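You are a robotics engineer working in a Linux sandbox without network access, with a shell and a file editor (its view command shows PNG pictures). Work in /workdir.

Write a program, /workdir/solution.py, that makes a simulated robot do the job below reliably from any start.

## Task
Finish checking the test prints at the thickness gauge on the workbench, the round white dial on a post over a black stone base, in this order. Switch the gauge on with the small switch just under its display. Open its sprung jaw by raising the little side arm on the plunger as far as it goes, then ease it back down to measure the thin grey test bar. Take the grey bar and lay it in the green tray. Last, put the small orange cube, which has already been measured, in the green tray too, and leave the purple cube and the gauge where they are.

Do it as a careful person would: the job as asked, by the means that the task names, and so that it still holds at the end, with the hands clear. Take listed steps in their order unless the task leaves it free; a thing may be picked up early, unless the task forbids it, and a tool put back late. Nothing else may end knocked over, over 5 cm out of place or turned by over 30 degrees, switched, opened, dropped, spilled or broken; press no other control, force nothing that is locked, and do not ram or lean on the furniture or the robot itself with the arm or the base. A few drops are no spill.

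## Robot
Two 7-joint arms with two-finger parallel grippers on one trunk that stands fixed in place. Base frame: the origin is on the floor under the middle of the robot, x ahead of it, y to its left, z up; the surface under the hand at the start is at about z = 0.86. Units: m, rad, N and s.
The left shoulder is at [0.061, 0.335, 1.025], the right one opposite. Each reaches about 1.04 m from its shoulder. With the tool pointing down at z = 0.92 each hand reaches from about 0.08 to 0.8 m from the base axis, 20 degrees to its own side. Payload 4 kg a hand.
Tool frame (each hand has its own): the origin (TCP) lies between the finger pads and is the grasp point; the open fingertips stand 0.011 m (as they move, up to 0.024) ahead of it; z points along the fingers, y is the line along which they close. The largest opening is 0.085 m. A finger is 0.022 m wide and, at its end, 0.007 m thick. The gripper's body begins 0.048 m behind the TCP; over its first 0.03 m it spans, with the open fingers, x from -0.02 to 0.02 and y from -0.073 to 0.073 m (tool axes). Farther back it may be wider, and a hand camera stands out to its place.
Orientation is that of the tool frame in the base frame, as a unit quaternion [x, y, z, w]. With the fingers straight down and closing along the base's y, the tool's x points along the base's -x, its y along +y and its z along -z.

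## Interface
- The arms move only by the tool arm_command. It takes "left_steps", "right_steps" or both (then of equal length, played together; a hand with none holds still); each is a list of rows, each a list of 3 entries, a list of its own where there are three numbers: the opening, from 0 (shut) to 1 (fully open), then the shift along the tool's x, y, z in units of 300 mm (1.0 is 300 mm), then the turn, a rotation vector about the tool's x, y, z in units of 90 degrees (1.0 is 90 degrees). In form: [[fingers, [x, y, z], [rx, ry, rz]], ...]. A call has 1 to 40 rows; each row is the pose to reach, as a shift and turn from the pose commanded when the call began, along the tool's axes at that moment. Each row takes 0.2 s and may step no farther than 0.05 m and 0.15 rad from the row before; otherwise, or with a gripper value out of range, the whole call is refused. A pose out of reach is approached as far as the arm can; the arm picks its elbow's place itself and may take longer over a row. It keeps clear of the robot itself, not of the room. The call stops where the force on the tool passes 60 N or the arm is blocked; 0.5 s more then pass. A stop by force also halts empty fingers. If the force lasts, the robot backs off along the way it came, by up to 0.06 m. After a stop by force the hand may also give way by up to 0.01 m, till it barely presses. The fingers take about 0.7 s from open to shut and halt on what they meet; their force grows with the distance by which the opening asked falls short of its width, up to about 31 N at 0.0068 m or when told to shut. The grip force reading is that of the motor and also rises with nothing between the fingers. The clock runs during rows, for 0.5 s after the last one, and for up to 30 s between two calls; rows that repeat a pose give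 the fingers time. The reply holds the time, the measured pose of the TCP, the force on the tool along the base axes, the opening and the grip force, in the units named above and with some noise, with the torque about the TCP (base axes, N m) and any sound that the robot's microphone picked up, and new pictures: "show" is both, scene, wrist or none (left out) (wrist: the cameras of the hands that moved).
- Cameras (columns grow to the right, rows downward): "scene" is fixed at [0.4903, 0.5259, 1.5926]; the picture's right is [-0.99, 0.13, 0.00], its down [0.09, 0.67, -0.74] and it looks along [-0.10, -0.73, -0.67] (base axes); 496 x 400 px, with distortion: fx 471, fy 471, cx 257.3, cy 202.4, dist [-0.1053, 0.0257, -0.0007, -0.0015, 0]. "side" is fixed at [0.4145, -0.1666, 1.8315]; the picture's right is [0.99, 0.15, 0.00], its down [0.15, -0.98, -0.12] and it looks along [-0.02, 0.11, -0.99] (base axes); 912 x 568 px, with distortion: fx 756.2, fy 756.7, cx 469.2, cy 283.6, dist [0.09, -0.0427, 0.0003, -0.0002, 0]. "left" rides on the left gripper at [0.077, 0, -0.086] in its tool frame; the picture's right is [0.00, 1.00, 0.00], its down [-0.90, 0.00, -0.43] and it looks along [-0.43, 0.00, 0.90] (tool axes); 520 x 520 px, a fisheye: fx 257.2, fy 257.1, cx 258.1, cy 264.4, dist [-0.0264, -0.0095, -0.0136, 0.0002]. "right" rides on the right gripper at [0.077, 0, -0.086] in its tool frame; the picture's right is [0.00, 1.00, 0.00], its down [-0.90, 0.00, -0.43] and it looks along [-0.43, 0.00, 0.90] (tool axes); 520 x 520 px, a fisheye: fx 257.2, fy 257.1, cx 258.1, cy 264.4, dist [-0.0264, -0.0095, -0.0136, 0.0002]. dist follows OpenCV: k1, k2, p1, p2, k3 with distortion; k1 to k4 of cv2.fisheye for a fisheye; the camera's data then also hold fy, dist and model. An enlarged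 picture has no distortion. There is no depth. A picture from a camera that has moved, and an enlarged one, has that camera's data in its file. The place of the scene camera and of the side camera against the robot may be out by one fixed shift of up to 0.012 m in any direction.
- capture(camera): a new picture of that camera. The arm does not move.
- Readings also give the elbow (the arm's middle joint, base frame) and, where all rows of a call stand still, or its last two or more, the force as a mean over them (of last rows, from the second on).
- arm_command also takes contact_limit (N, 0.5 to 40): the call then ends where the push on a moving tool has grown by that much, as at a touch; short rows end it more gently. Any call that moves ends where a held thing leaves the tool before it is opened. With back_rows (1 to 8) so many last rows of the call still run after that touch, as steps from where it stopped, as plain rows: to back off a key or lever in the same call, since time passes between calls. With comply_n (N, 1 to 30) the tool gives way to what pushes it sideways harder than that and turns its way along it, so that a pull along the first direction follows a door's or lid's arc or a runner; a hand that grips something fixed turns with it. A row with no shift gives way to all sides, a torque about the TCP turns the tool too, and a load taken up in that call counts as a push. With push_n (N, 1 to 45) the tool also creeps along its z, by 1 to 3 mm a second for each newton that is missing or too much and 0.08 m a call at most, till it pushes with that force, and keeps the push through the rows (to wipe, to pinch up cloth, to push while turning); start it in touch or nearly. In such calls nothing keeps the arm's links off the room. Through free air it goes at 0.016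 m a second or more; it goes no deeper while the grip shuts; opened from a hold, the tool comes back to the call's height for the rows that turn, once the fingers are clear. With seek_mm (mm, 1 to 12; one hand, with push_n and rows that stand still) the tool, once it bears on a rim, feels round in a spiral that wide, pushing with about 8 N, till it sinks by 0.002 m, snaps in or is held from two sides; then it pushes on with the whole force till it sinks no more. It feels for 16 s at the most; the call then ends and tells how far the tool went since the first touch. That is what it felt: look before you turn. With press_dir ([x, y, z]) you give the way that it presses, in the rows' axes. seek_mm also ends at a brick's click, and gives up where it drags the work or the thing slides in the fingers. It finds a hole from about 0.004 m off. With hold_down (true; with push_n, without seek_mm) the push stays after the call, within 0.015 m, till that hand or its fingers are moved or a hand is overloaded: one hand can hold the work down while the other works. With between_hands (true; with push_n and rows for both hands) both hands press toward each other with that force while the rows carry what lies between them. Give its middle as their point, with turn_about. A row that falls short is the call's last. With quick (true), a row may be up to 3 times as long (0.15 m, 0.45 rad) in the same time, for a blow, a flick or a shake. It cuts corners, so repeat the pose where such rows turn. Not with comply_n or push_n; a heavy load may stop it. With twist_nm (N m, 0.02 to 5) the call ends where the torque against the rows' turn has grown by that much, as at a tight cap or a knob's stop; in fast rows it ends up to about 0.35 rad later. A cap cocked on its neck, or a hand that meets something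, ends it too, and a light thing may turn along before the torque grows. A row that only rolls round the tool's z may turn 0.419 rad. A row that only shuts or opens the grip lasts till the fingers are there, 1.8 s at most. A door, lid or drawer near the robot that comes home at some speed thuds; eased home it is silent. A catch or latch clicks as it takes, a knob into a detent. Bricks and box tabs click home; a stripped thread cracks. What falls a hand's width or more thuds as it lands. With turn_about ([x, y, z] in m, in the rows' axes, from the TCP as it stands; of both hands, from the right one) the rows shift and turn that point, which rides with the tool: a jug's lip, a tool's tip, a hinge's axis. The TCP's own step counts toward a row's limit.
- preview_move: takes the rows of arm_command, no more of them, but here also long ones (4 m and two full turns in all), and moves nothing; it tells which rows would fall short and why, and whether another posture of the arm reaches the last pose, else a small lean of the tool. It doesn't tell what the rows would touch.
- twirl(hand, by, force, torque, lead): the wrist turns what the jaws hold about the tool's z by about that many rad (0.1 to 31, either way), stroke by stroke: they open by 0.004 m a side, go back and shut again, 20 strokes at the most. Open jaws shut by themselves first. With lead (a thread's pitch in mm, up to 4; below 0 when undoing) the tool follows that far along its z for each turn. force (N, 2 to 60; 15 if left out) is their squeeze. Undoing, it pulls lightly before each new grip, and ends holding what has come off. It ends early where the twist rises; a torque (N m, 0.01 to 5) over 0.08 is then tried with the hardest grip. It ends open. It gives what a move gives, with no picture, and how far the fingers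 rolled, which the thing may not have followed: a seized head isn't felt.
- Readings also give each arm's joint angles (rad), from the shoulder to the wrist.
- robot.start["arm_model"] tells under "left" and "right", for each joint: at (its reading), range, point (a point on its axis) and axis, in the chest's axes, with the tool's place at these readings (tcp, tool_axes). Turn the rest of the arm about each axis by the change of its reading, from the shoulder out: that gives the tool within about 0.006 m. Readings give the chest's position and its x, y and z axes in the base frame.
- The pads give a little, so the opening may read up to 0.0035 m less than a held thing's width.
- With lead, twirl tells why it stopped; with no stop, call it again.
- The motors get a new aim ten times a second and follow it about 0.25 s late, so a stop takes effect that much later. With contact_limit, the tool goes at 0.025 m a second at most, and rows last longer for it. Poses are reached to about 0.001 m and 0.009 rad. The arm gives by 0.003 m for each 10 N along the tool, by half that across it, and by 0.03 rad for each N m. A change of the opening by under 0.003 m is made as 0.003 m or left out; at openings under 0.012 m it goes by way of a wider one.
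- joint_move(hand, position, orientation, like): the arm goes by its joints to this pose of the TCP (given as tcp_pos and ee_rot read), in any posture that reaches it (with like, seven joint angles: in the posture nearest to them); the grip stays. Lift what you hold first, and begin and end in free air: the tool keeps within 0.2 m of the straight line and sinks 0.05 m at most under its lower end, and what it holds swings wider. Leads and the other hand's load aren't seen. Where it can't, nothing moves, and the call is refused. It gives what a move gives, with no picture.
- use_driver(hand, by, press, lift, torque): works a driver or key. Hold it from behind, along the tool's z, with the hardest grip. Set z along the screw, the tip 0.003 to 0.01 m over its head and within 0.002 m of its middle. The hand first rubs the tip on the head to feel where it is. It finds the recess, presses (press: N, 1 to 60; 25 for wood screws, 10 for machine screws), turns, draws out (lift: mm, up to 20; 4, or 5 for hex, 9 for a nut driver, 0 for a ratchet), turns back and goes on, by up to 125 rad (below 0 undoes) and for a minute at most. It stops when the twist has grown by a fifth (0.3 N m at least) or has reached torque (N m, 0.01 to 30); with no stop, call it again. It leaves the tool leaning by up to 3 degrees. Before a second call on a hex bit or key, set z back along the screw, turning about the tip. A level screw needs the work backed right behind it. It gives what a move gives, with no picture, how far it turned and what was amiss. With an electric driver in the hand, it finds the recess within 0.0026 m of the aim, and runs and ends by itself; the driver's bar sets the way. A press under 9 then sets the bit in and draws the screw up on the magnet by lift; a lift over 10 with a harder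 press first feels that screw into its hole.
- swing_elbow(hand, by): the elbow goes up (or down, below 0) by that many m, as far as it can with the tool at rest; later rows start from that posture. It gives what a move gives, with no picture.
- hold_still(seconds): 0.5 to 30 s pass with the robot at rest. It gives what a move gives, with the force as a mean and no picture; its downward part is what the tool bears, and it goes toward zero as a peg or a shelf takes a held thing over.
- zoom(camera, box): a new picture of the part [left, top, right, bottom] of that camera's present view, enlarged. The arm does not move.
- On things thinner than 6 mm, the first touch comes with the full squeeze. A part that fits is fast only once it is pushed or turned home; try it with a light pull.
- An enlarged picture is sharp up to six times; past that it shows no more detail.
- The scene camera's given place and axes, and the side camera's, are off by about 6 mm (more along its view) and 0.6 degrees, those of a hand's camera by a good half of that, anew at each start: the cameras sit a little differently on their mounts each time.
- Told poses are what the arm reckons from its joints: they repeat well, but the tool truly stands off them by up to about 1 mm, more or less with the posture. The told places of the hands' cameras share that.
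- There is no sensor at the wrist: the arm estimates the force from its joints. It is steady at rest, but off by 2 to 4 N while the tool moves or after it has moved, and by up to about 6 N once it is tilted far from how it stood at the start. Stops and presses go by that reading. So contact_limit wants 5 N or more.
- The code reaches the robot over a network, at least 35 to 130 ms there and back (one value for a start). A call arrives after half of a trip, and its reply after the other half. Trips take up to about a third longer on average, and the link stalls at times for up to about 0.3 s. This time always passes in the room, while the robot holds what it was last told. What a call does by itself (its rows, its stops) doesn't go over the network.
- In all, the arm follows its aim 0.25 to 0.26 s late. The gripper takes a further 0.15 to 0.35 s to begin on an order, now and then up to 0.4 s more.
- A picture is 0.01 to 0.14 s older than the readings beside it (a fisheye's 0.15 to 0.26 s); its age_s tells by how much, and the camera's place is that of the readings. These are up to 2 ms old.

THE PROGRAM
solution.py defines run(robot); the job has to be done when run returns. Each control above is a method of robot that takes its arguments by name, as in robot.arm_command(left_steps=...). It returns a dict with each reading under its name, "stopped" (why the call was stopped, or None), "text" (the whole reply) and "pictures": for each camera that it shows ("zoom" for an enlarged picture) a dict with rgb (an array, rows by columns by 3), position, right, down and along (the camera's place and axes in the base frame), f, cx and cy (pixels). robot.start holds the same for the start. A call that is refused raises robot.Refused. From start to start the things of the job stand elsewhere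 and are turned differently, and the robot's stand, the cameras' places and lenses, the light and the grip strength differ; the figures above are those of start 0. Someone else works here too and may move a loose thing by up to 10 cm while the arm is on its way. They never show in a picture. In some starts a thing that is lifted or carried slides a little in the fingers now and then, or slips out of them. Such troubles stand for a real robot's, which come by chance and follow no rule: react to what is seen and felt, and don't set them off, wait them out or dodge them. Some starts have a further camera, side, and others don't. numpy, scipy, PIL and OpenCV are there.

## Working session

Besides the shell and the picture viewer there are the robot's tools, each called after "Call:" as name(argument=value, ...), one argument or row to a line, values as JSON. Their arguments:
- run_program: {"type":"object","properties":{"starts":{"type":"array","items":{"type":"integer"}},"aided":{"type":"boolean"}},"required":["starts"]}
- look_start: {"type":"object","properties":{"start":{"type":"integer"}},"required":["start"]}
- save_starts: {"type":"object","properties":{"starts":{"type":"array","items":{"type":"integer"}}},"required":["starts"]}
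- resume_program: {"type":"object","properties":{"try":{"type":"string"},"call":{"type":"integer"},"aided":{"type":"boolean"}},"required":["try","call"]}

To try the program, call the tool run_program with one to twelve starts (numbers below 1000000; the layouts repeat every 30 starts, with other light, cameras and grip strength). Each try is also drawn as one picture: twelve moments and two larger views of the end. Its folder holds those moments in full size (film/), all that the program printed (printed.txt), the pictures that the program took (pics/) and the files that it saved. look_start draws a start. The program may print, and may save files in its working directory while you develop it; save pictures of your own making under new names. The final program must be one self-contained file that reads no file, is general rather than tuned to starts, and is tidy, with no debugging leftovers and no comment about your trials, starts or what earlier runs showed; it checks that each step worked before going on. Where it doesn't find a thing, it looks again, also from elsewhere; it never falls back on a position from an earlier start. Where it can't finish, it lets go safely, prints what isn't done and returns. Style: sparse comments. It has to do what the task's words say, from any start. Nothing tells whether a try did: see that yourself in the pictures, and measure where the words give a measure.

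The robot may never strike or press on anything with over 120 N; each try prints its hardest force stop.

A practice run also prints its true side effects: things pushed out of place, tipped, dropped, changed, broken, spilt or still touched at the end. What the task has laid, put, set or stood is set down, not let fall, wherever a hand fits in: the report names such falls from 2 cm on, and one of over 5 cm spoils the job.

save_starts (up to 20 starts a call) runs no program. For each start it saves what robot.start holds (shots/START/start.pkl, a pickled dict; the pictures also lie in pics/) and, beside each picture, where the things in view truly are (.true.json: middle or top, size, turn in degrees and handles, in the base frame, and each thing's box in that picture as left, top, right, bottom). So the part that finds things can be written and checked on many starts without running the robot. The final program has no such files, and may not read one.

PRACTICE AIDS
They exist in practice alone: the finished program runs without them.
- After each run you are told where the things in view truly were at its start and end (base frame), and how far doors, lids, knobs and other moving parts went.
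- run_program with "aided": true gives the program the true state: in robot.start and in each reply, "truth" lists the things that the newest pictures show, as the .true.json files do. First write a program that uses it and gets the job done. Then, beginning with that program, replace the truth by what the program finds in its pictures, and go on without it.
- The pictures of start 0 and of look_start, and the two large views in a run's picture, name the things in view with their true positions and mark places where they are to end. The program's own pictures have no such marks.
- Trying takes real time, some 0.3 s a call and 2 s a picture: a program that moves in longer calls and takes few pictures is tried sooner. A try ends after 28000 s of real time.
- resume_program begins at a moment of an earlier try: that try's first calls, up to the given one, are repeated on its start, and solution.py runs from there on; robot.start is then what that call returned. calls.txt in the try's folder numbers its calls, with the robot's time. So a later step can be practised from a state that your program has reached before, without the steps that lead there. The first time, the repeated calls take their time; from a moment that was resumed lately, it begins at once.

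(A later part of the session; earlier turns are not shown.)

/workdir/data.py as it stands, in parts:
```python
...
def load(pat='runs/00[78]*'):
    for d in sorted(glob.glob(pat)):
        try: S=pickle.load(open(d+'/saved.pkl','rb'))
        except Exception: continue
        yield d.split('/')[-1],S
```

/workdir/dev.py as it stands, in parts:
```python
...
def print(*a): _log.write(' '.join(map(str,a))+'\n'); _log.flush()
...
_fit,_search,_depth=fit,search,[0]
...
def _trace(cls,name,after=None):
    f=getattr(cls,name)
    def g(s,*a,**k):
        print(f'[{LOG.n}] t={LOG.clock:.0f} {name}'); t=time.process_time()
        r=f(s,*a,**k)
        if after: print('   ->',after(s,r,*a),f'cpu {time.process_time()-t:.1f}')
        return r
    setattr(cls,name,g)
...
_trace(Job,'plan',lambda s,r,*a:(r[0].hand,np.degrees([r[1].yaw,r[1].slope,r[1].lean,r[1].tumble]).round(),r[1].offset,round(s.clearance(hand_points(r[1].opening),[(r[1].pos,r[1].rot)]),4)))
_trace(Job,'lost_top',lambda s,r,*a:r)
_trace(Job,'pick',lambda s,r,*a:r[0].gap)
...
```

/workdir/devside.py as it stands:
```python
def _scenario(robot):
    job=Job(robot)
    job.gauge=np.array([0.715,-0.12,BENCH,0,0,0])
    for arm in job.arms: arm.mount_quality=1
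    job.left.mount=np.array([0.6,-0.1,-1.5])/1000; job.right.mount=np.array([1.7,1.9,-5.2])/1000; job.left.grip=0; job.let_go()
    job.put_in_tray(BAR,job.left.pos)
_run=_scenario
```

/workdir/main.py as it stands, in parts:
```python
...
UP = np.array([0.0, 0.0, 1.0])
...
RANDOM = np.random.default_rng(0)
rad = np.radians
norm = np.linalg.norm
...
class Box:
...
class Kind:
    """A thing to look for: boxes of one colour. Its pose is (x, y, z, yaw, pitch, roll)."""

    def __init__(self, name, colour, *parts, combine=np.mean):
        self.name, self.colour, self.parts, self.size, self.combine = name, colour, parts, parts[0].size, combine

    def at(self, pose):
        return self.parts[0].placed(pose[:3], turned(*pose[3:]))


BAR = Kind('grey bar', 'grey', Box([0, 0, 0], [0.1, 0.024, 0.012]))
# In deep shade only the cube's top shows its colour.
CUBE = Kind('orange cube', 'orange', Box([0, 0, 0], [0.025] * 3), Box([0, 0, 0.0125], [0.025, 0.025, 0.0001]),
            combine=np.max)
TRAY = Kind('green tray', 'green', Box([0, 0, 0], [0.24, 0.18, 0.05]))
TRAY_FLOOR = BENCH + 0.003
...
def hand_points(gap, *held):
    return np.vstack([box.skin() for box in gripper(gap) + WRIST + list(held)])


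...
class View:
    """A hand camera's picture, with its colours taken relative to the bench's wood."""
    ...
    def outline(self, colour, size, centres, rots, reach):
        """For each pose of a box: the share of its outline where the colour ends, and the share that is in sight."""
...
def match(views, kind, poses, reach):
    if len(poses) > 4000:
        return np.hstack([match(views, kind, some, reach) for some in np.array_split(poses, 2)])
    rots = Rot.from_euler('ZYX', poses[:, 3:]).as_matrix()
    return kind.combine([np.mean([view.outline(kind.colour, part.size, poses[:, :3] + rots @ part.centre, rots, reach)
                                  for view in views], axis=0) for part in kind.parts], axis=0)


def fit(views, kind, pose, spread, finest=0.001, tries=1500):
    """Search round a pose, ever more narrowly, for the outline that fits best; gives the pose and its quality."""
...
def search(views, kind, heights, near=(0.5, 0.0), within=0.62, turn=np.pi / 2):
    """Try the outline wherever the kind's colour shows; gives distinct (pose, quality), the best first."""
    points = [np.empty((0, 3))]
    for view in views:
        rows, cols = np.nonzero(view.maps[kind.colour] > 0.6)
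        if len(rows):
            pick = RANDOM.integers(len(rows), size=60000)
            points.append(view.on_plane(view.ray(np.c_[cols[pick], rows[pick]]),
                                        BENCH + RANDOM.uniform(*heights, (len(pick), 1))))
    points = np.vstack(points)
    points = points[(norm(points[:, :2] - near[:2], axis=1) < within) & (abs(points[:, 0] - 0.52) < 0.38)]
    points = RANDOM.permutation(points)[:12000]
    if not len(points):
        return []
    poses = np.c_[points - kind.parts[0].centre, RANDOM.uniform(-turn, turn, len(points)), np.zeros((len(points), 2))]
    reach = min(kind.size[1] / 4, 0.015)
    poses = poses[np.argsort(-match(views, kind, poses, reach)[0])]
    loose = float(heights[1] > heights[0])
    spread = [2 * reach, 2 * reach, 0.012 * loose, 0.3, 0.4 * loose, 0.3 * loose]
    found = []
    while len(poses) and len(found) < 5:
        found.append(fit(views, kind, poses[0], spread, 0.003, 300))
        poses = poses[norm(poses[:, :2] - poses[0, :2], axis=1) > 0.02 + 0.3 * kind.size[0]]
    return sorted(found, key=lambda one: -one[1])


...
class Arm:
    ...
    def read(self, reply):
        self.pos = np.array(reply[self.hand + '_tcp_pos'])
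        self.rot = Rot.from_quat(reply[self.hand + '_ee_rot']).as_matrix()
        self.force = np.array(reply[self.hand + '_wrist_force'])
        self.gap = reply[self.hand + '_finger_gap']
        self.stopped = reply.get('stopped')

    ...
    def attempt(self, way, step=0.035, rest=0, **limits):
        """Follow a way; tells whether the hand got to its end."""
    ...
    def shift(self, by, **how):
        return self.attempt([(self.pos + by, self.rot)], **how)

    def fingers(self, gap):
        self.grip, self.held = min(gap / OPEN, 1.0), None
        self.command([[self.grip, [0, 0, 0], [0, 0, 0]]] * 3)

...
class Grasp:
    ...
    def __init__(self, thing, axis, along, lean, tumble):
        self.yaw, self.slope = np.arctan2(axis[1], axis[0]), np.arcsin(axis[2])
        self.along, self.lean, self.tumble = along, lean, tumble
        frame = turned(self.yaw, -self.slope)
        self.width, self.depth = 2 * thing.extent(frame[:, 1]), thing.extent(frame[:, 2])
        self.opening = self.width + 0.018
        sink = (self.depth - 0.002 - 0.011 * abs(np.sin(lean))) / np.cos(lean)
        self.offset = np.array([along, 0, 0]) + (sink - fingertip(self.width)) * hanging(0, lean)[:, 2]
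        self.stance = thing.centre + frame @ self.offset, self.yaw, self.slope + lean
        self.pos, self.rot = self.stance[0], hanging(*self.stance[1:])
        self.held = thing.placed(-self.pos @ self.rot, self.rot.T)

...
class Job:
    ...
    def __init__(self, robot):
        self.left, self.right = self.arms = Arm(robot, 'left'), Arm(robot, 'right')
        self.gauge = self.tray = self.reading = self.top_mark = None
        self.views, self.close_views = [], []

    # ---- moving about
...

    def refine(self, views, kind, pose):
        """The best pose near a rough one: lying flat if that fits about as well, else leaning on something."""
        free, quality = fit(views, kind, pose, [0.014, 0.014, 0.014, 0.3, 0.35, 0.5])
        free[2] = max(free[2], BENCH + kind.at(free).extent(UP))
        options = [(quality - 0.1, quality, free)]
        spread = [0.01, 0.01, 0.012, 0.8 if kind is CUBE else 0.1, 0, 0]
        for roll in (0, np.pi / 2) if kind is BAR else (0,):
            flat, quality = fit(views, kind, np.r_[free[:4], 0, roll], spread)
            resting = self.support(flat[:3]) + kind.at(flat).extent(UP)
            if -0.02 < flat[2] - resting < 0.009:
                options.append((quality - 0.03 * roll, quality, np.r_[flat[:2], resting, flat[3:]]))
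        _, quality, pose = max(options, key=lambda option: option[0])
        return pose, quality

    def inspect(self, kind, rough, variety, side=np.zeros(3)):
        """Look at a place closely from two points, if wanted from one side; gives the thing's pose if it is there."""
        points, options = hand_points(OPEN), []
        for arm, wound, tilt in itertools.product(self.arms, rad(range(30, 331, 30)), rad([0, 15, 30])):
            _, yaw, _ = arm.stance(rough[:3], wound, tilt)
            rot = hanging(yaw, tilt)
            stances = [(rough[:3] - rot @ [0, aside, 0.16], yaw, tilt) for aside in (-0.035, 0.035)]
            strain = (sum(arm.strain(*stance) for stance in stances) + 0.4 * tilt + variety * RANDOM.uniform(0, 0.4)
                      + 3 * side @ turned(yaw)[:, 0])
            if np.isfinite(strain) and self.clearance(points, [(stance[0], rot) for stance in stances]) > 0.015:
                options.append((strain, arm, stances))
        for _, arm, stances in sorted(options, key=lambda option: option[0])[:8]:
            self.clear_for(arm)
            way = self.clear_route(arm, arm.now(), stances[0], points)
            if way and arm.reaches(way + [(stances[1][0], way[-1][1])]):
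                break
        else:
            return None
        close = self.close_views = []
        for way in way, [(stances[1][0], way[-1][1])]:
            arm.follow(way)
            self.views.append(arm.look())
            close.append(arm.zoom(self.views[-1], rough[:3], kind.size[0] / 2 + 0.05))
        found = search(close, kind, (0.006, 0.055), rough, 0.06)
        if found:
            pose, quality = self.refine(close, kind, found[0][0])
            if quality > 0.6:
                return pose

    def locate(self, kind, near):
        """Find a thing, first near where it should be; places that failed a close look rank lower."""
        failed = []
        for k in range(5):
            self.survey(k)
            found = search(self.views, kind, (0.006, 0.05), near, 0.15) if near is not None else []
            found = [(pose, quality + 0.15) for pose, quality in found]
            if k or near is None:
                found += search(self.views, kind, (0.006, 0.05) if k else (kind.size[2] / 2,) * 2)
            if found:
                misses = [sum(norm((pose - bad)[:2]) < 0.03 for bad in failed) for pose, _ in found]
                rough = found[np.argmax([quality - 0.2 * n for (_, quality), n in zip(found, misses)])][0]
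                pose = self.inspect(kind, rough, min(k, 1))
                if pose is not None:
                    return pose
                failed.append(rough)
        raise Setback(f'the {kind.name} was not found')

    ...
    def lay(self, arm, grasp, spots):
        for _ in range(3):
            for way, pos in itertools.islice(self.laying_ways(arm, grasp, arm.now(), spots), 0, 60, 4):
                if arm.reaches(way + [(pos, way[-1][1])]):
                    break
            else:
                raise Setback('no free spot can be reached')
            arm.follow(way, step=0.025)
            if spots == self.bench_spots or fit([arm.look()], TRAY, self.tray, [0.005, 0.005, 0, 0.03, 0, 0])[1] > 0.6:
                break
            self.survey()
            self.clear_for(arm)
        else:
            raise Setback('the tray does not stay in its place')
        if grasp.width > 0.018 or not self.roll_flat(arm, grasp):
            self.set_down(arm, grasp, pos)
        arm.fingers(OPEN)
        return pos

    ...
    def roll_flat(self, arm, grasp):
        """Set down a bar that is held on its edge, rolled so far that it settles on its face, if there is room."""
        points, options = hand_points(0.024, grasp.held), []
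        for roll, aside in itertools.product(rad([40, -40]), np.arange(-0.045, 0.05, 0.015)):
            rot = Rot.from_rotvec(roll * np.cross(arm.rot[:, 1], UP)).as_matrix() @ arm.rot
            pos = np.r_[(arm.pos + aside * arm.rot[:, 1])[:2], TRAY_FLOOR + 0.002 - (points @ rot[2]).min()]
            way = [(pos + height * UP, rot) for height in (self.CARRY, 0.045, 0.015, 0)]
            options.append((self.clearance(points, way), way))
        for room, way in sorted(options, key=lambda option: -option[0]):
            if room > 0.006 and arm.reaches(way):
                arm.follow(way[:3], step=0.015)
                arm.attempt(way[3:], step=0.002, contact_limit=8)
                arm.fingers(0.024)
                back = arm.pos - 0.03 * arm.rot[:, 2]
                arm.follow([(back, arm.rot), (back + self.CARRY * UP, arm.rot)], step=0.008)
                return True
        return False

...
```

View /tmp/m.png

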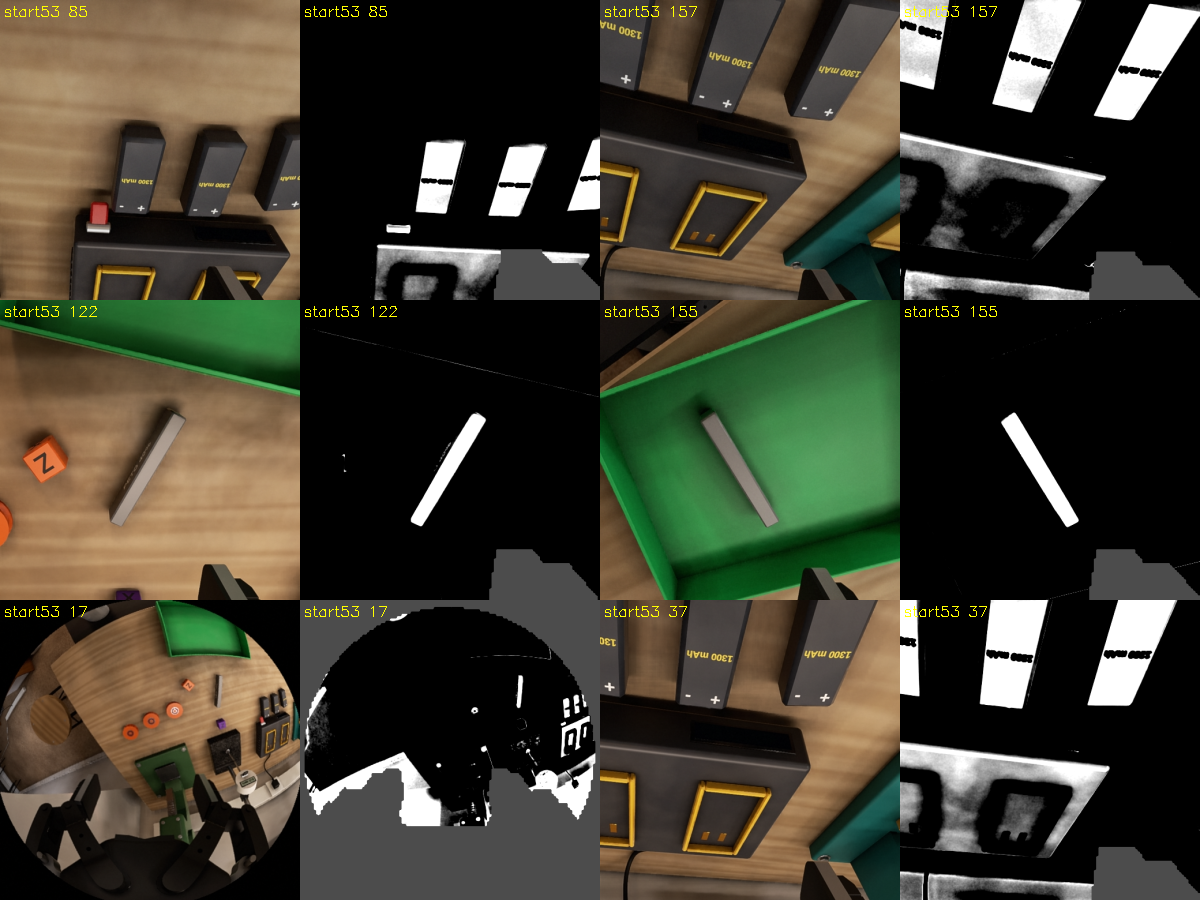

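```bash
cd /workdir; cp main.py main_v3.py; python3 - <<'E'
s=open('main.py').read()
def rep(a,b):
    global s
    assert s.count(a)==1,(s.count(a),a)
    s=s.replace(a,b)
rep('''    """A thing to look for: boxes of one colour. Its pose is (x, y, z, yaw, pitch, roll)."""

    def __init__(self, name, colour, *parts, combine=np.mean):
        self.name, self.colour, self.parts, self.size, self.combine = name, colour, parts, parts[0].size, combine
''','''    """A thing to look for: boxes of one colour. Its pose is (x, y, z, yaw, pitch, roll).

    In deep shade only the face on top shows the colour; tops holds that face for each way the thing may lie.
    """

    def __init__(self, name, colour, *parts, tops=()):
        self.name, self.colour, self.parts, self.size, self.tops = name, colour, parts, parts[0].size, tops
        self.rolls = np.arange(len(tops) or 1) * np.pi / 2
''')
rep('''BAR = Kind('grey bar', 'grey', Box([0, 0, 0], [0.1, 0.024, 0.012]))
# In deep shade only the cube's top shows its colour.
CUBE = Kind('orange cube', 'orange', Box([0, 0, 0], [0.025] * 3), Box([0, 0, 0.0125], [0.025, 0.025, 0.0001]),
            combine=np.max)
''','''BAR = Kind('grey bar', 'grey', Box([0, 0, 0], [0.1, 0.024, 0.012]),
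           tops=[Box([0, 0, 0.006], [0.1, 0.024, 0.0001]), Box([0, 0.012, 0], [0.1, 0.0001, 0.012])])
CUBE = Kind('orange cube', 'orange', Box([0, 0, 0], [0.025] * 3), tops=[Box([0, 0, 0.0125], [0.025, 0.025, 0.0001])])
''')
rep('''    return kind.combine([np.mean([view.outline(kind.colour, part.size, poses[:, :3] + rots @ part.centre, rots, reach)
                                  for view in views], axis=0) for part in kind.parts], axis=0)
''','''
    def score(parts):
        return np.mean([view.outline(kind.colour, part.size, poses[:, :3] + rots @ part.centre, rots, reach)
                        for view in views for part in parts], axis=0)

    tops = [score([top]) * (rots[:, 2] @ top.centre > 0.7 * norm(top.centre)) for top in kind.tops]
    return np.max([score(kind.parts), *tops], axis=0)
''')
rep('''    poses = np.c_[points - kind.parts[0].centre, RANDOM.uniform(-turn, turn, len(points)), np.zeros((len(points), 2))]
''','''    poses = np.c_[points - kind.parts[0].centre, RANDOM.uniform(-turn, turn, len(points)), np.zeros(len(points)),
                  RANDOM.choice(kind.rolls, len(points))]
''')
rep("for roll in (0, np.pi / 2) if kind is BAR else (0,):","for roll in kind.rolls:")
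rep('''        self.views, self.close_views = [], []
''','''        self.views, self.close_views, self.first_seen = [], [], {}
''')
rep('''    def refine(self, views, kind, pose):''','''    def doubt(self, kind, pose):
        """How much a place already looked like the thing while that still lay elsewhere."""
        views, first = self.first_seen.get(kind, (None, pose))
        if norm((pose - first)[:2]) < kind.size[0] / 2 + 0.02:
            return 0
        return max(fit(views, kind, pose, [0.008, 0.008, 0.008, 0.1, 0.1, 0.1], 0.003, 200)[1] - 0.2, 0)

    def candidates(self, views, kind, *where):
        found = [(pose, quality - self.doubt(kind, pose)) for pose, quality in search(views, kind, *where)]
        return sorted(found, key=lambda one: -one[1])

    def refine(self, views, kind, pose):''')
rep('''        found = search(close, kind, (0.006, 0.055), rough, 0.06)
''','''        found = self.candidates(close, kind, (0.006, 0.055), rough, 0.06)
''')
rep('''            if quality > 0.6:
                return pose
''','''            if quality - self.doubt(kind, pose) > 0.6:
                self.first_seen.setdefault(kind, (self.views[:2], pose))
                return pose
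''')
rep("found = search(self.views, kind, (0.006, 0.05), near, 0.15) if near","found = self.candidates(self.views, kind, (0.006, 0.05), near, 0.15) if near")
rep("found += search(self.views, kind,","found += self.candidates(self.views, kind,")
open('main.py','w').write(s)
E
cat > t6.py <<'E'
import sys,time,glob,os,importlib,pickle,numpy as np
M=importlib.import_module(sys.argv[1])
np.set_printoptions(suppress=True,precision=1,linewidth=200)
class R: start={h+k:v for h in('left','right') for k,v in {'_tcp_pos':[0,0,0],'_ee_rot':[0,1,0,0],'_wrist_force':[0,0,0],'_finger_gap':0}.items()}
for run in sys.argv[2:]:
    recs=pickle.load(open(f'{run}/views.pkl','rb')); byn={r[0]:r for r in recs}
    log=open(f'{run}/log.txt').read().split('\n')
    import re
    ns=[int(re.search(r'\[(\d+)\]',l).group(1)) for k,l in enumerate(log) if 'search grey bar' in l and k+1<len(log) and 'fit grey bar' in log[k+1]]
    for n in ns:
        V=[M.View(r[1],r[2],[M.Box(*b) for b in r[3]],r[4]) for r in (byn[n-3],byn[n])]
        K=byn[n][5]; t=K['printed test bar']; c=np.array(t['centre'])
        job=M.Job(R); l=K['thickness gauge lifter']['centre']; job.gauge=np.array([l[0],l[1]+0.021,0.86,0,0,0]); job.tray=np.r_[K['done tray']['centre'],np.radians(K['done tray']['yaw']),0,0]
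        t0=time.time()
        f=M.search(V,M.BAR,(0.006,0.055),c,0.06)
        if not f: print(run[-9:],n,'none'); continue
        p,q=job.refine(V,M.BAR,f[0][0])
        print(run[-11:],n,f'tilt {t.get("tilt")} s {f[0][1]:.2f} q {q:.2f}',(p[:3]-c)*1000,round((np.degrees(p[3])-t['yaw']+90)%180-90,1),np.degrees(p[4:]),f'{time.time()-t0:.1f}s')
E
(python3 t6.py main runs/016_* runs/017_* runs/018_* runs/014_start1[0-6] runs/015_start55 > /tmp/a.txt &  python3 t6.py main_v3 runs/016_* runs/017_* runs/018_* runs/014_start1[0-6] runs/015_start55 > /tmp/b.txt; wait); paste /tmp/a.txt <(cut -d' ' -f5- /tmp/b.txt)
```

```text
/016_start0 68 tilt 0 s 0.95 q 0.92 [ 0.9 -1.2  0. ] -0.1 [0. 0.] 2.5s	s 0.95 q 0.92 [ 0.9 -1.2  0. ] -0.1 [0. 0.] 0.9s
/016_start0 94 tilt 0 s 0.99 q 0.99 [ 2.2 -1.5  0. ] 0.2 [0. 0.] 2.2s	s 1.00 q 0.99 [ 2.1 -1.5  0. ] 0.1 [0. 0.] 0.8s
/016_start1 68 tilt 0 s 0.96 q 0.96 [ 2.4 -2.8  0. ] -0.2 [0. 0.] 2.3s	s 0.96 q 0.96 [ 2.5 -2.8  0. ] -0.2 [0. 0.] 0.8s
016_start22 69 tilt 0 s 0.95 q 0.93 [0.  0.7 0. ] -0.3 [0. 0.] 2.4s	s 0.95 q 0.93 [-0.1  0.8  0. ] -0.2 [0. 0.] 0.8s
016_start28 68 tilt 0 s 0.94 q 0.95 [-0.4 -0.6  0. ] 0.1 [0. 0.] 2.3s	s 0.95 q 0.95 [-0.4 -0.6  0. ] 0.0 [0. 0.] 0.8s
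/016_start5 67 tilt 0 s 0.92 q 0.93 [ 0.9 -2.2  0. ] -0.1 [0. 0.] 2.3s	s 0.96 q 0.93 [ 0.8 -2.2  0. ] -0.1 [0. 0.] 0.8s
016_start53 68 tilt 0 s 0.92 q 0.88 [1.5 0.2 0. ] 0.0 [0. 0.] 2.4s	s 0.94 q 0.88 [1.4 0.2 0. ] 0.1 [0. 0.] 0.8s
016_start53 94 tilt 0 s 1.00 q 0.97 [1.8 0.1 0. ] -0.1 [0. 0.] 2.3s	s 1.00 q 0.97 [2.1 0.  0. ] -0.2 [0. 0.] 0.8s
016_start53 122 tilt 90 s 0.99 q 0.98 [-0.6  0.3  0. ] -0.1 [ 0. 90.] 2.0s	s 0.48 q 0.70 [-0.7  0.6  0. ] 0.1 [ 0. 90.] 0.7s
016_start53 155 tilt 90 s 1.00 q 1.00 [ 1.4 -0.4  0. ] 0.4 [ 0. 90.] 2.2s	s 0.49 q 0.72 [ 1.1 -0.7  0. ] 0.4 [ 0. 90.] 0.7s
016_start53 202 tilt 90 s 0.99 q 0.99 [ 1.3 -0.7  0. ] 0.3 [ 0. 90.] 2.2s	s 0.48 q 0.69 [ 1.3 -1.3  0. ] 0.2 [ 0. 90.] 0.7s
017_start53 15 tilt 90 s 0.98 q 0.98 [ 1.5 -1.7  0. ] -0.3 [ 0. 90.] 1.9s	s 0.47 q 0.71 [ 1.3 -1.4  0. ] -0.0 [ 0. 90.] 0.7s
017_start53 57 tilt 90 s 1.00 q 1.00 [ 2.2 -0.6  0. ] -0.3 [ 0. 90.] 2.0s	s 0.50 q 0.61 [ 6.2 -2.1  0. ] 0.0 [ 0. 90.] 0.7s
018_start53 15 tilt 2 s 0.98 q 0.96 [  1.8  11.5 -78. ] -15.0 [0. 0.] 1.8s	s 0.87 q 0.74 [  2.1  11.1 -78. ] -14.8 [0. 0.] 0.7s
014_start10 66 tilt 0 s 0.87 q 0.94 [-0.8  0.3  0. ] 0.0 [0. 0.] 2.3s	s 0.96 q 0.94 [-0.9  0.4  0. ] 0.1 [0. 0.] 0.8s
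014_start10 97 tilt 0 s 1.00 q 0.99 [-1.2  0.2  0. ] -0.3 [0. 0.] 1.9s	s 0.88 q 0.82 [-1.   1.4  2.7] -1.1 [-4.4  9.2] 0.7s
014_start11 65 tilt 0 s 0.95 q 0.93 [0.2 0.7 0. ] 0.1 [0. 0.] 2.4s	s 0.96 q 0.93 [0.4 0.7 0. ] 0.1 [0. 0.] 0.8s
014_start11 122 tilt 31 s 0.94 q 0.84 [ 3.  -0.5  0.1] 0.0 [30.5  3.5] 1.8s	s 0.92 q 0.84 [ 3.2 -0.4  2.2] -0.1 [31. 14.] 0.6s
014_start12 67 tilt 0 s 0.96 q 0.94 [0.2 1.6 0. ] 0.0 [0. 0.] 2.4s	s 0.95 q 0.94 [0.2 1.7 0. ] 0.0 [0. 0.] 0.9s
014_start13 66 tilt 0 s 0.94 q 0.88 [ 1.4 -1.3  0. ] -0.4 [0. 0.] 2.3s	s 0.94 q 0.90 [ 1.6 -1.3  0. ] -0.4 [0. 0.] 0.9s
014_start14 67 tilt 0 s 0.96 q 0.95 [0.1 1.1 0. ] -0.1 [0. 0.] 2.3s	s 0.96 q 0.94 [0.1 1.1 0. ] -0.1 [0. 0.] 0.8s
014_start16 68 tilt 0 s 0.95 q 0.93 [3.8 0.  0. ] 0.1 [0. 0.] 2.3s	s 0.96 q 0.93 [3.8 0.1 0. ] 0.0 [0. 0.] 0.9s
015_start55 67 tilt 0 s 0.96 q 0.93 [ 0.7 -1.1  0. ] 0.1 [0. 0.] 2.3s	s 0.96 q 0.93 [ 0.7 -1.1  0. ] 0.0 [0. 0.] 0.8s
015_start55 98 tilt 0 s 1.00 q 0.99 [-0.2 -0.4  0. ] 0.1 [0. 0.] 2.0s	s 0.86 q 0.80 [0.2 0.1 0. ] -0.1 [0. 0.] 0.7s
```

```bash
cd /workdir; cat > t7.py <<'E'
import pickle,numpy as np,time
from main import *
np.set_printoptions(suppress=True,precision=3,linewidth=200)
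class R: start={h+k:v for h in('left','right') for k,v in {'_tcp_pos':[0,0,0],'_ee_rot':[0,1,0,0],'_wrist_force':[0,0,0],'_finger_gap':0}.items()}
def load(run):
    return {r[0]:r for r in pickle.load(open(f'runs/{run}/views.pkl','rb'))}
mk=lambda r:View(r[1],r[2],[Box(*b) for b in r[3]],r[4])
A=load('016_start53'); B=load('019_start53')
job=Job(R); job.gauge=np.array([0.715,-0.12,0.86,0,0,0]); job.tray=np.array([0.307,-0.069,0.885,np.radians(-103),0,0])
job.first_seen[BAR]=([mk(A[59]),mk(A[60])],np.array([0.691,-0.125,0.901,0,0,0]))
for n in (17,29,41,53,65):
    V=[mk(B[n-1]),mk(B[n])]; t=time.time()
    print(n,[(p[:2].round(2).tolist(),round(q,2),round(job.doubt(BAR,p),2)) for p,q in job.candidates(V,BAR,(0.006,0.05))],round(time.time()-t,1))
for n in (25,37,49,85,121,157):
    V=[mk(B[n-3]),mk(B[n])]
    p,q=job.refine(V,BAR,search(V,BAR,(0.006,0.055))[0][0]); print(n,p,round(q,2),round(job.doubt(BAR,p),2))
E
python3 t7.py
```

```text
17 [([0.5, -0.1], 0.82, 0), ([0.69, 0.14], 0.2, 0.35), ([0.59, 0.15], 0.2, 0.39), ([0.69, 0.2], 0.19, 0.37), ([0.68, 0.09], 0.19, 0.39)] 3.7
29 [([0.5, -0.1], 0.84, 0), ([0.69, 0.15], 0.27, 0.32), ([0.7, 0.19], 0.24, 0.39), ([0.67, 0.1], 0.21, 0.4), ([0.6, 0.22], 0.18, 0.43)] 3.8
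41 [([0.51, -0.1], 0.88, 0), ([0.61, 0.08], 0.19, 0.37), ([0.6, 0.14], 0.18, 0.4), ([0.7, 0.19], 0.17, 0.37), ([0.7, 0.12], 0.15, 0.38)] 3.8
53 [([0.5, -0.1], 0.82, 0), ([0.7, 0.11], 0.24, 0.4), ([0.69, 0.18], 0.21, 0.38), ([0.59, 0.15], 0.19, 0.38), ([0.7, 0.21], 0.16, 0.37)] 3.7
65 [([0.51, -0.1], 0.85, 0), ([0.69, 0.19], 0.23, 0.39), ([0.66, 0.12], 0.21, 0.38), ([0.61, 0.15], 0.2, 0.4), ([0.61, 0.08], 0.17, 0.39)] 4.5
25 [0.618 0.147 0.887 0.088 0.441 0.038] 0.59 0.34
37 [0.596 0.209 0.887 0.296 0.402 0.182] 0.63 0.36
49 [ 0.688  0.083  0.895  1.46   0.107 -0.047] 0.61 0.44
85 [0.62  0.151 0.886 0.221 0.404 0.111] 0.65 0.38
121 [0.609 0.147 0.884 0.182 0.325 0.192] 0.64 0.4
157 [0.599 0.145 0.886 0.086 0.207 0.037] 0.71 0.4
```

```bash
cd /workdir; sed -i 's/job.left.grip=0; job.let_go()/pass/; s/job.put_in_tray(BAR,job.left.pos)/job.put_in_tray(BAR,np.array([0.47,-0.11,0.87]))/' devside.py
python3 - <<'E'
s=open('dev.py').read()
s=s.replace("_trace(Job,'lost_top'","_trace(Job,'roll_flat',lambda s,r,*a:r)\n_db=Job.doubt\ndef _doubt(s,*a):\n    _depth[0]+=1; r=_db(s,*a); _depth[0]-=1; return r\nJob.doubt=_doubt\n_trace(Job,'lost_top'")
open('dev.py','w').write(s)
E
cat main.py dev.py devside.py > solution.py; python3 -c "import solution"
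```

```text
(no output)
```

Call:
resume_program(
  try="016_start53",
  call=112,
  aided=true,
)

```text
start 53: the program ran to its end; ended at 230 s after 35 calls; force stops 0; side effects: none; picture: runs/020_start53/film.png
truly, at the start (base frame, m): thickness gauge power switch middle [0.688, -0.12, 1.026], turned to -24.0 degrees (shut -24.0, open 24.0); thickness gauge lifter middle [0.715, -0.141, 0.96], slid to 0.0115 (shut 0.0, open 0.05); printed test bar middle [0.691, -0.125, 0.901], turned 180.0 degrees; done tray top [0.307, -0.069, 0.863], turned -103.0 degrees; test cube middle [0.458, -0.188, 0.872], turned -59.0 degrees; drone battery middle [0.611, 0.08, 0.873], turned -90.0 degrees; drone battery middle [0.61, 0.145, 0.873], turned -88.0 degrees; drone battery middle [0.598, 0.21, 0.873], turned -82.0 degrees; drone battery charger power switch middle [0.653, 0.052, 0.883], turned to -24.0 degrees (shut -24.0, open 24.0); done tray middle [0.307, -0.069, 0.885], turned -103.0 degrees; finished sensor board middle [0.547, 0.35, 0.864], turned -85.0 degrees; arbor press ram middle [0.72, -0.35, 1.123], slid to -0.0 (shut 0.0, open 0.07); drone battery charger middle [0.74, 0.13, 0.889], turned -90.0 degrees; spool roller middle [0.516, -0.25, 0.869], turned -94.0 degrees; test cube middle [0.614, -0.12, 0.872], turned -90.0 degrees; spool roller middle [0.52, -0.325, 0.869], turned -96.0 degrees
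truly, at the end (base frame, m): thickness gauge power switch middle [0.688, -0.12, 1.036], turned to 24.0 degrees (shut -24.0, open 24.0); thickness gauge lifter middle [0.715, -0.141, 0.949], slid to -0.0 (shut 0.0, open 0.05); printed test bar middle [0.306, -0.127, 0.875], turned -162.0 degrees; done tray top [0.307, -0.069, 0.863], turned -103.0 degrees; test cube middle [0.458, -0.188, 0.872], turned -59.0 degrees; done tray middle [0.307, -0.069, 0.885], turned -103.0 degrees; spool roller middle [0.516, -0.25, 0.869], turned -94.0 degrees; arbor press ram middle [0.72, -0.35, 1.123], slid to -0.0 (shut 0.0, open 0.07); spool roller middle [0.52, -0.325, 0.869], turned -96.0 degrees; drone battery middle [0.598, 0.21, 0.873], turned -82.0 degrees; drone battery middle [0.61, 0.145, 0.873], turned -88.0 degrees; test cube middle [0.614, -0.12, 0.872], turned -90.0 degrees; board test jig lever middle [0.769, 0.336, 1.199], turned to -0.0 degrees (shut 0.0, open 95.0); finished sensor board middle [0.547, 0.35, 0.864], turned -85.0 degrees; drone battery middle [0.611, 0.08, 0.873], turned -90.0 degrees; spool roller middle [0.53, -0.4, 0.869], turned -85.0 degrees
truly, parts that move: thickness gauge power switch turns from -24 (shut) to 24 (open) degrees: -24 at the start, -24 to 24 on the way, 24 at the end; thickness gauge lifter slides from 0 (shut) to 50 (open) mm: 11.5 at the start, -0 to 11.5 on the way, -0 at the end; drone battery charger power switch turns from -24 (shut) to 24 (open) degrees: -24 at the start, -24 to -24 on the way, -24 at the end; arbor press ram slides from 0 (shut) to 70 (open) mm: -0 at the start, -0 to -0 on the way, -0 at the end; board test jig lever turns from 0 (shut) to 95 (open) degrees: -0 at the start, -0 to -0 on the way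, -0 at the end
```

```bash
cd /workdir; cat runs/020_start53/log.txt | cut -c1-200 | head -70
```

```text
  [3] search green tray [0.89, 0.48, 0.45, 0.44, 0.34] err [-2.3 -0.8  0. ] [-0.4  0.   0. ]
  [3] search grey bar [0.87, 0.61, 0.43, 0.12, 0.07] err [ 1.5  0.4 -9.6] [-1.2 -1.2 90.9]
[3] t=184 inspect
  [11] search grey bar [1.0, 0.7] err [-0.7 -0.2 -2. ] [-0.2  1.  87.3]
  [11] fit grey bar q 0.99 err [-0.8  0.  -2.1] [-0.4  0.5 88. ]
  [11] fit grey bar q 0.50 err [-2.7 -5.2  4. ] [-0.4  0.   0. ]
  [11] fit grey bar q 0.99 err [-0.6  0.5 -2.2] [-0.4  0.  90. ]
[11] t=194 pick
[11] t=194 plan
   -> ('right', array([-20.,  -0.,   0.,   0.]), array([-0.    ,  0.    ,  0.0137]), np.float64(0.0154)) cpu 1.0
  [16] fit grey bar q 1.00 err [-0.   0.4 -1.3] [-0.2  0.  90. ]
   [21] moved printed test bar [0.505, -0.103, 0.872] 159.0 -> [0.506, -0.102, 0.953] 160.0 tilt 90 
   -> 0.0121 cpu 1.2
[21] t=208 lay
   [23] moved printed test bar [0.506, -0.102, 0.952] 160.0 -> [0.298, -0.098, 0.956] -163.0 tilt 91 
  [24] fit green tray q 0.99 err [-0.2 -0.2  0. ] [-0.4  0.   0. ]
[24] t=211 roll_flat
   [26] moved printed test bar [0.298, -0.098, 0.955] -163.0 -> [0.305, -0.121, 0.899] -163.0 tilt 50 
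   [27] moved printed test bar [0.305, -0.121, 0.899] -163.0 -> [0.304, -0.121, 0.885] -163.0 tilt 50 
   [28] moved printed test bar [0.304, -0.121, 0.885] -163.0 -> [0.306, -0.127, 0.875] -162.0 tilt 90 
   -> True cpu 0.1
   -> (array([ 0.2977, -0.0989,  0.8887]), array([-0.03  , -0.    ,  0.0037])) cpu 0.4
  [35] search green tray [0.85, 0.45, 0.36, 0.36, 0.31] err [-1.8 -1.5  0. ] [-1.1  0.   0. ]
  [35] search grey bar [0.95, 0.61, 0.13, 0.1, 0.07] err [ 0.5 -2.3 -3.7] [-0.4  0.9 81.7]
end 35 229.9
```

```bash
cd /workdir; python3 - <<'E'
s=open('main.py').read()
def rep(a,b):
    global s
    assert s.count(a)==1,(s.count(a),a)
    s=s.replace(a,b)
rep('''        self.opening = self.width + 0.018
        sink = (self.depth - 0.002 - 0.011 * abs(np.sin(lean))) / np.cos(lean)
''','''        self.opening, self.on_edge = self.width + 0.018, self.width < 0.018
        sticks_out = 0.014 if self.on_edge else 0.002
        sink = (self.depth - sticks_out - 0.011 * abs(np.sin(lean))) / np.cos(lean)
''')
rep("if grasp.width > 0.018 or not self.roll_flat(arm, grasp):","if not (grasp.on_edge and self.roll_flat(arm, grasp)):")
rep("points, options = hand_points(0.024, grasp.held), []","points, options = hand_points(0.022, grasp.held), []")
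rep("rad([40, -40])","rad([42, -42])")
rep("TRAY_FLOOR + 0.002 - (points @ rot[2]).min()]","TRAY_FLOOR - (points @ rot[2]).min()]")
rep('''                arm.attempt(way[3:], step=0.002, contact_limit=8)
                arm.fingers(0.024)
''','''                arm.shift(-0.018 * UP, step=0.002, contact_limit=6)
                arm.fingers(0.022)
''')
open('main.py','w').write(s)
E
cat main.py dev.py devside.py > solution.py; python3 -c "import solution"
```

```text
(no output)
```

Call:
resume_program(
  try="016_start53",
  call=112,
  aided=true,
)

```text
start 53: the program ran to its end; ended at 231 s after 35 calls; force stops 0; side effects: none; picture: runs/021_start53/film.png
truly, at the start (base frame, m): thickness gauge power switch middle [0.688, -0.12, 1.026], turned to -24.0 degrees (shut -24.0, open 24.0); thickness gauge lifter middle [0.715, -0.141, 0.96], slid to 0.0115 (shut 0.0, open 0.05); printed test bar middle [0.691, -0.125, 0.901], turned 180.0 degrees; done tray top [0.307, -0.069, 0.863], turned -103.0 degrees; test cube middle [0.458, -0.188, 0.872], turned -59.0 degrees; drone battery middle [0.611, 0.08, 0.873], turned -90.0 degrees; drone battery middle [0.61, 0.145, 0.873], turned -88.0 degrees; drone battery middle [0.598, 0.21, 0.873], turned -82.0 degrees; drone battery charger power switch middle [0.653, 0.052, 0.883], turned to -24.0 degrees (shut -24.0, open 24.0); done tray middle [0.307, -0.069, 0.885], turned -103.0 degrees; finished sensor board middle [0.547, 0.35, 0.864], turned -85.0 degrees; arbor press ram middle [0.72, -0.35, 1.123], slid to -0.0 (shut 0.0, open 0.07); drone battery charger middle [0.74, 0.13, 0.889], turned -90.0 degrees; spool roller middle [0.516, -0.25, 0.869], turned -94.0 degrees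; test cube middle [0.614, -0.12, 0.872], turned -90.0 degrees; spool roller middle [0.52, -0.325, 0.869], turned -96.0 degrees
truly, at the end (base frame, m): thickness gauge power switch middle [0.688, -0.12, 1.036], turned to 24.0 degrees (shut -24.0, open 24.0); thickness gauge lifter middle [0.715, -0.141, 0.949], slid to -0.0 (shut 0.0, open 0.05); printed test bar middle [0.307, -0.127, 0.869], turned -163.0 degrees; done tray top [0.307, -0.069, 0.863], turned -103.0 degrees; test cube middle [0.458, -0.188, 0.872], turned -59.0 degrees; done tray middle [0.307, -0.069, 0.885], turned -103.0 degrees; spool roller middle [0.516, -0.25, 0.869], turned -94.0 degrees; arbor press ram middle [0.72, -0.35, 1.123], slid to -0.0 (shut 0.0, open 0.07); spool roller middle [0.52, -0.325, 0.869], turned -96.0 degrees; drone battery middle [0.598, 0.21, 0.873], turned -82.0 degrees; drone battery middle [0.61, 0.145, 0.873], turned -88.0 degrees; test cube middle [0.614, -0.12, 0.872], turned -90.0 degrees; board test jig lever middle [0.769, 0.336, 1.199], turned to -0.0 degrees (shut 0.0, open 95.0); drone battery middle [0.611, 0.08, 0.873], turned -90.0 degrees; finished sensor board middle [0.547, 0.35, 0.864], turned -85.0 degrees; spool roller middle [0.53, -0.4, 0.869], turned -85.0 degrees
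truly, parts that move: thickness gauge power switch turns from -24 (shut) to 24 (open) degrees: -24 at the start, -24 to 24 on the way, 24 at the end; thickness gauge lifter slides from 0 (shut) to 50 (open) mm: 11.5 at the start, -0 to 11.5 on the way, -0 at the end; drone battery charger power switch turns from -24 (shut) to 24 (open) degrees: -24 at the start, -24 to -24 on the way, -24 at the end; arbor press ram slides from 0 (shut) to 70 (open) mm: -0 at the start, -0 to -0 on the way, -0 at the end; board test jig lever turns from 0 (shut) to 95 (open) degrees: -0 at the start, -0 to -0 on the way, -0 at the end
```

```bash
cd /workdir; sed -n '/ plan$/,$p' runs/021_start53/log.txt | cut -c1-200 | head -70
```

```text
[11] t=193 plan
   -> ('right', array([-20.,   0.,   0.,   0.]), array([-0.    ,  0.    ,  0.0257]), np.float64(0.0274)) cpu 1.0
  [16] fit grey bar q 1.00 err [-0.1  0.3 -3.1] [-0.3  0.  90. ]
   [21] moved printed test bar [0.505, -0.102, 0.872] 160.0 -> [0.505, -0.103, 0.952] 159.0 tilt 90 
   -> 0.0121 cpu 1.2
[21] t=208 lay
   [23] moved printed test bar [0.505, -0.103, 0.952] 159.0 -> [0.298, -0.099, 0.955] -163.0 tilt 90 
  [24] fit green tray q 0.89 err [-0.8 -0.2  0. ] [-0.8  0.   0. ]
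[24] t=211 roll_flat
   [26] moved printed test bar [0.299, -0.098, 0.955] -163.0 -> [0.308, -0.13, 0.89] -163.0 tilt 48 
   [27] moved printed test bar [0.308, -0.13, 0.89] -163.0 -> [0.308, -0.129, 0.876] -163.0 tilt 48 
   [27] short right [0.  0.4 3.5] 0.0 [-1.6 -2.8  1.5]
   [28] moved printed test bar [0.308, -0.129, 0.876] -163.0 -> [0.307, -0.127, 0.875] -163.0 tilt 35 
   [29] moved printed test bar [0.307, -0.127, 0.875] -163.0 -> [0.307, -0.127, 0.869] -163.0 tilt 0 
   -> True cpu 0.1
   -> (array([ 0.2977, -0.099 ,  0.9007]), array([-0.03  , -0.    ,  0.0157])) cpu 0.4
  [35] search green tray [0.89, 0.47, 0.47, 0.33, 0.32] err [-1.6 -1.   0. ] [-0.7  0.   0. ]
  [35] search grey bar [0.95, 0.57, 0.11, 0.09, 0.09] err [ 0.2  0.4 -2.4] [-1.   1.1  4.4]
end 35 230.3
```

```bash
cd /workdir; cat main.py dev.py > solution.py; python3 -c "import solution"; awk 'length>120' main.py
```

```text
(no output)
```

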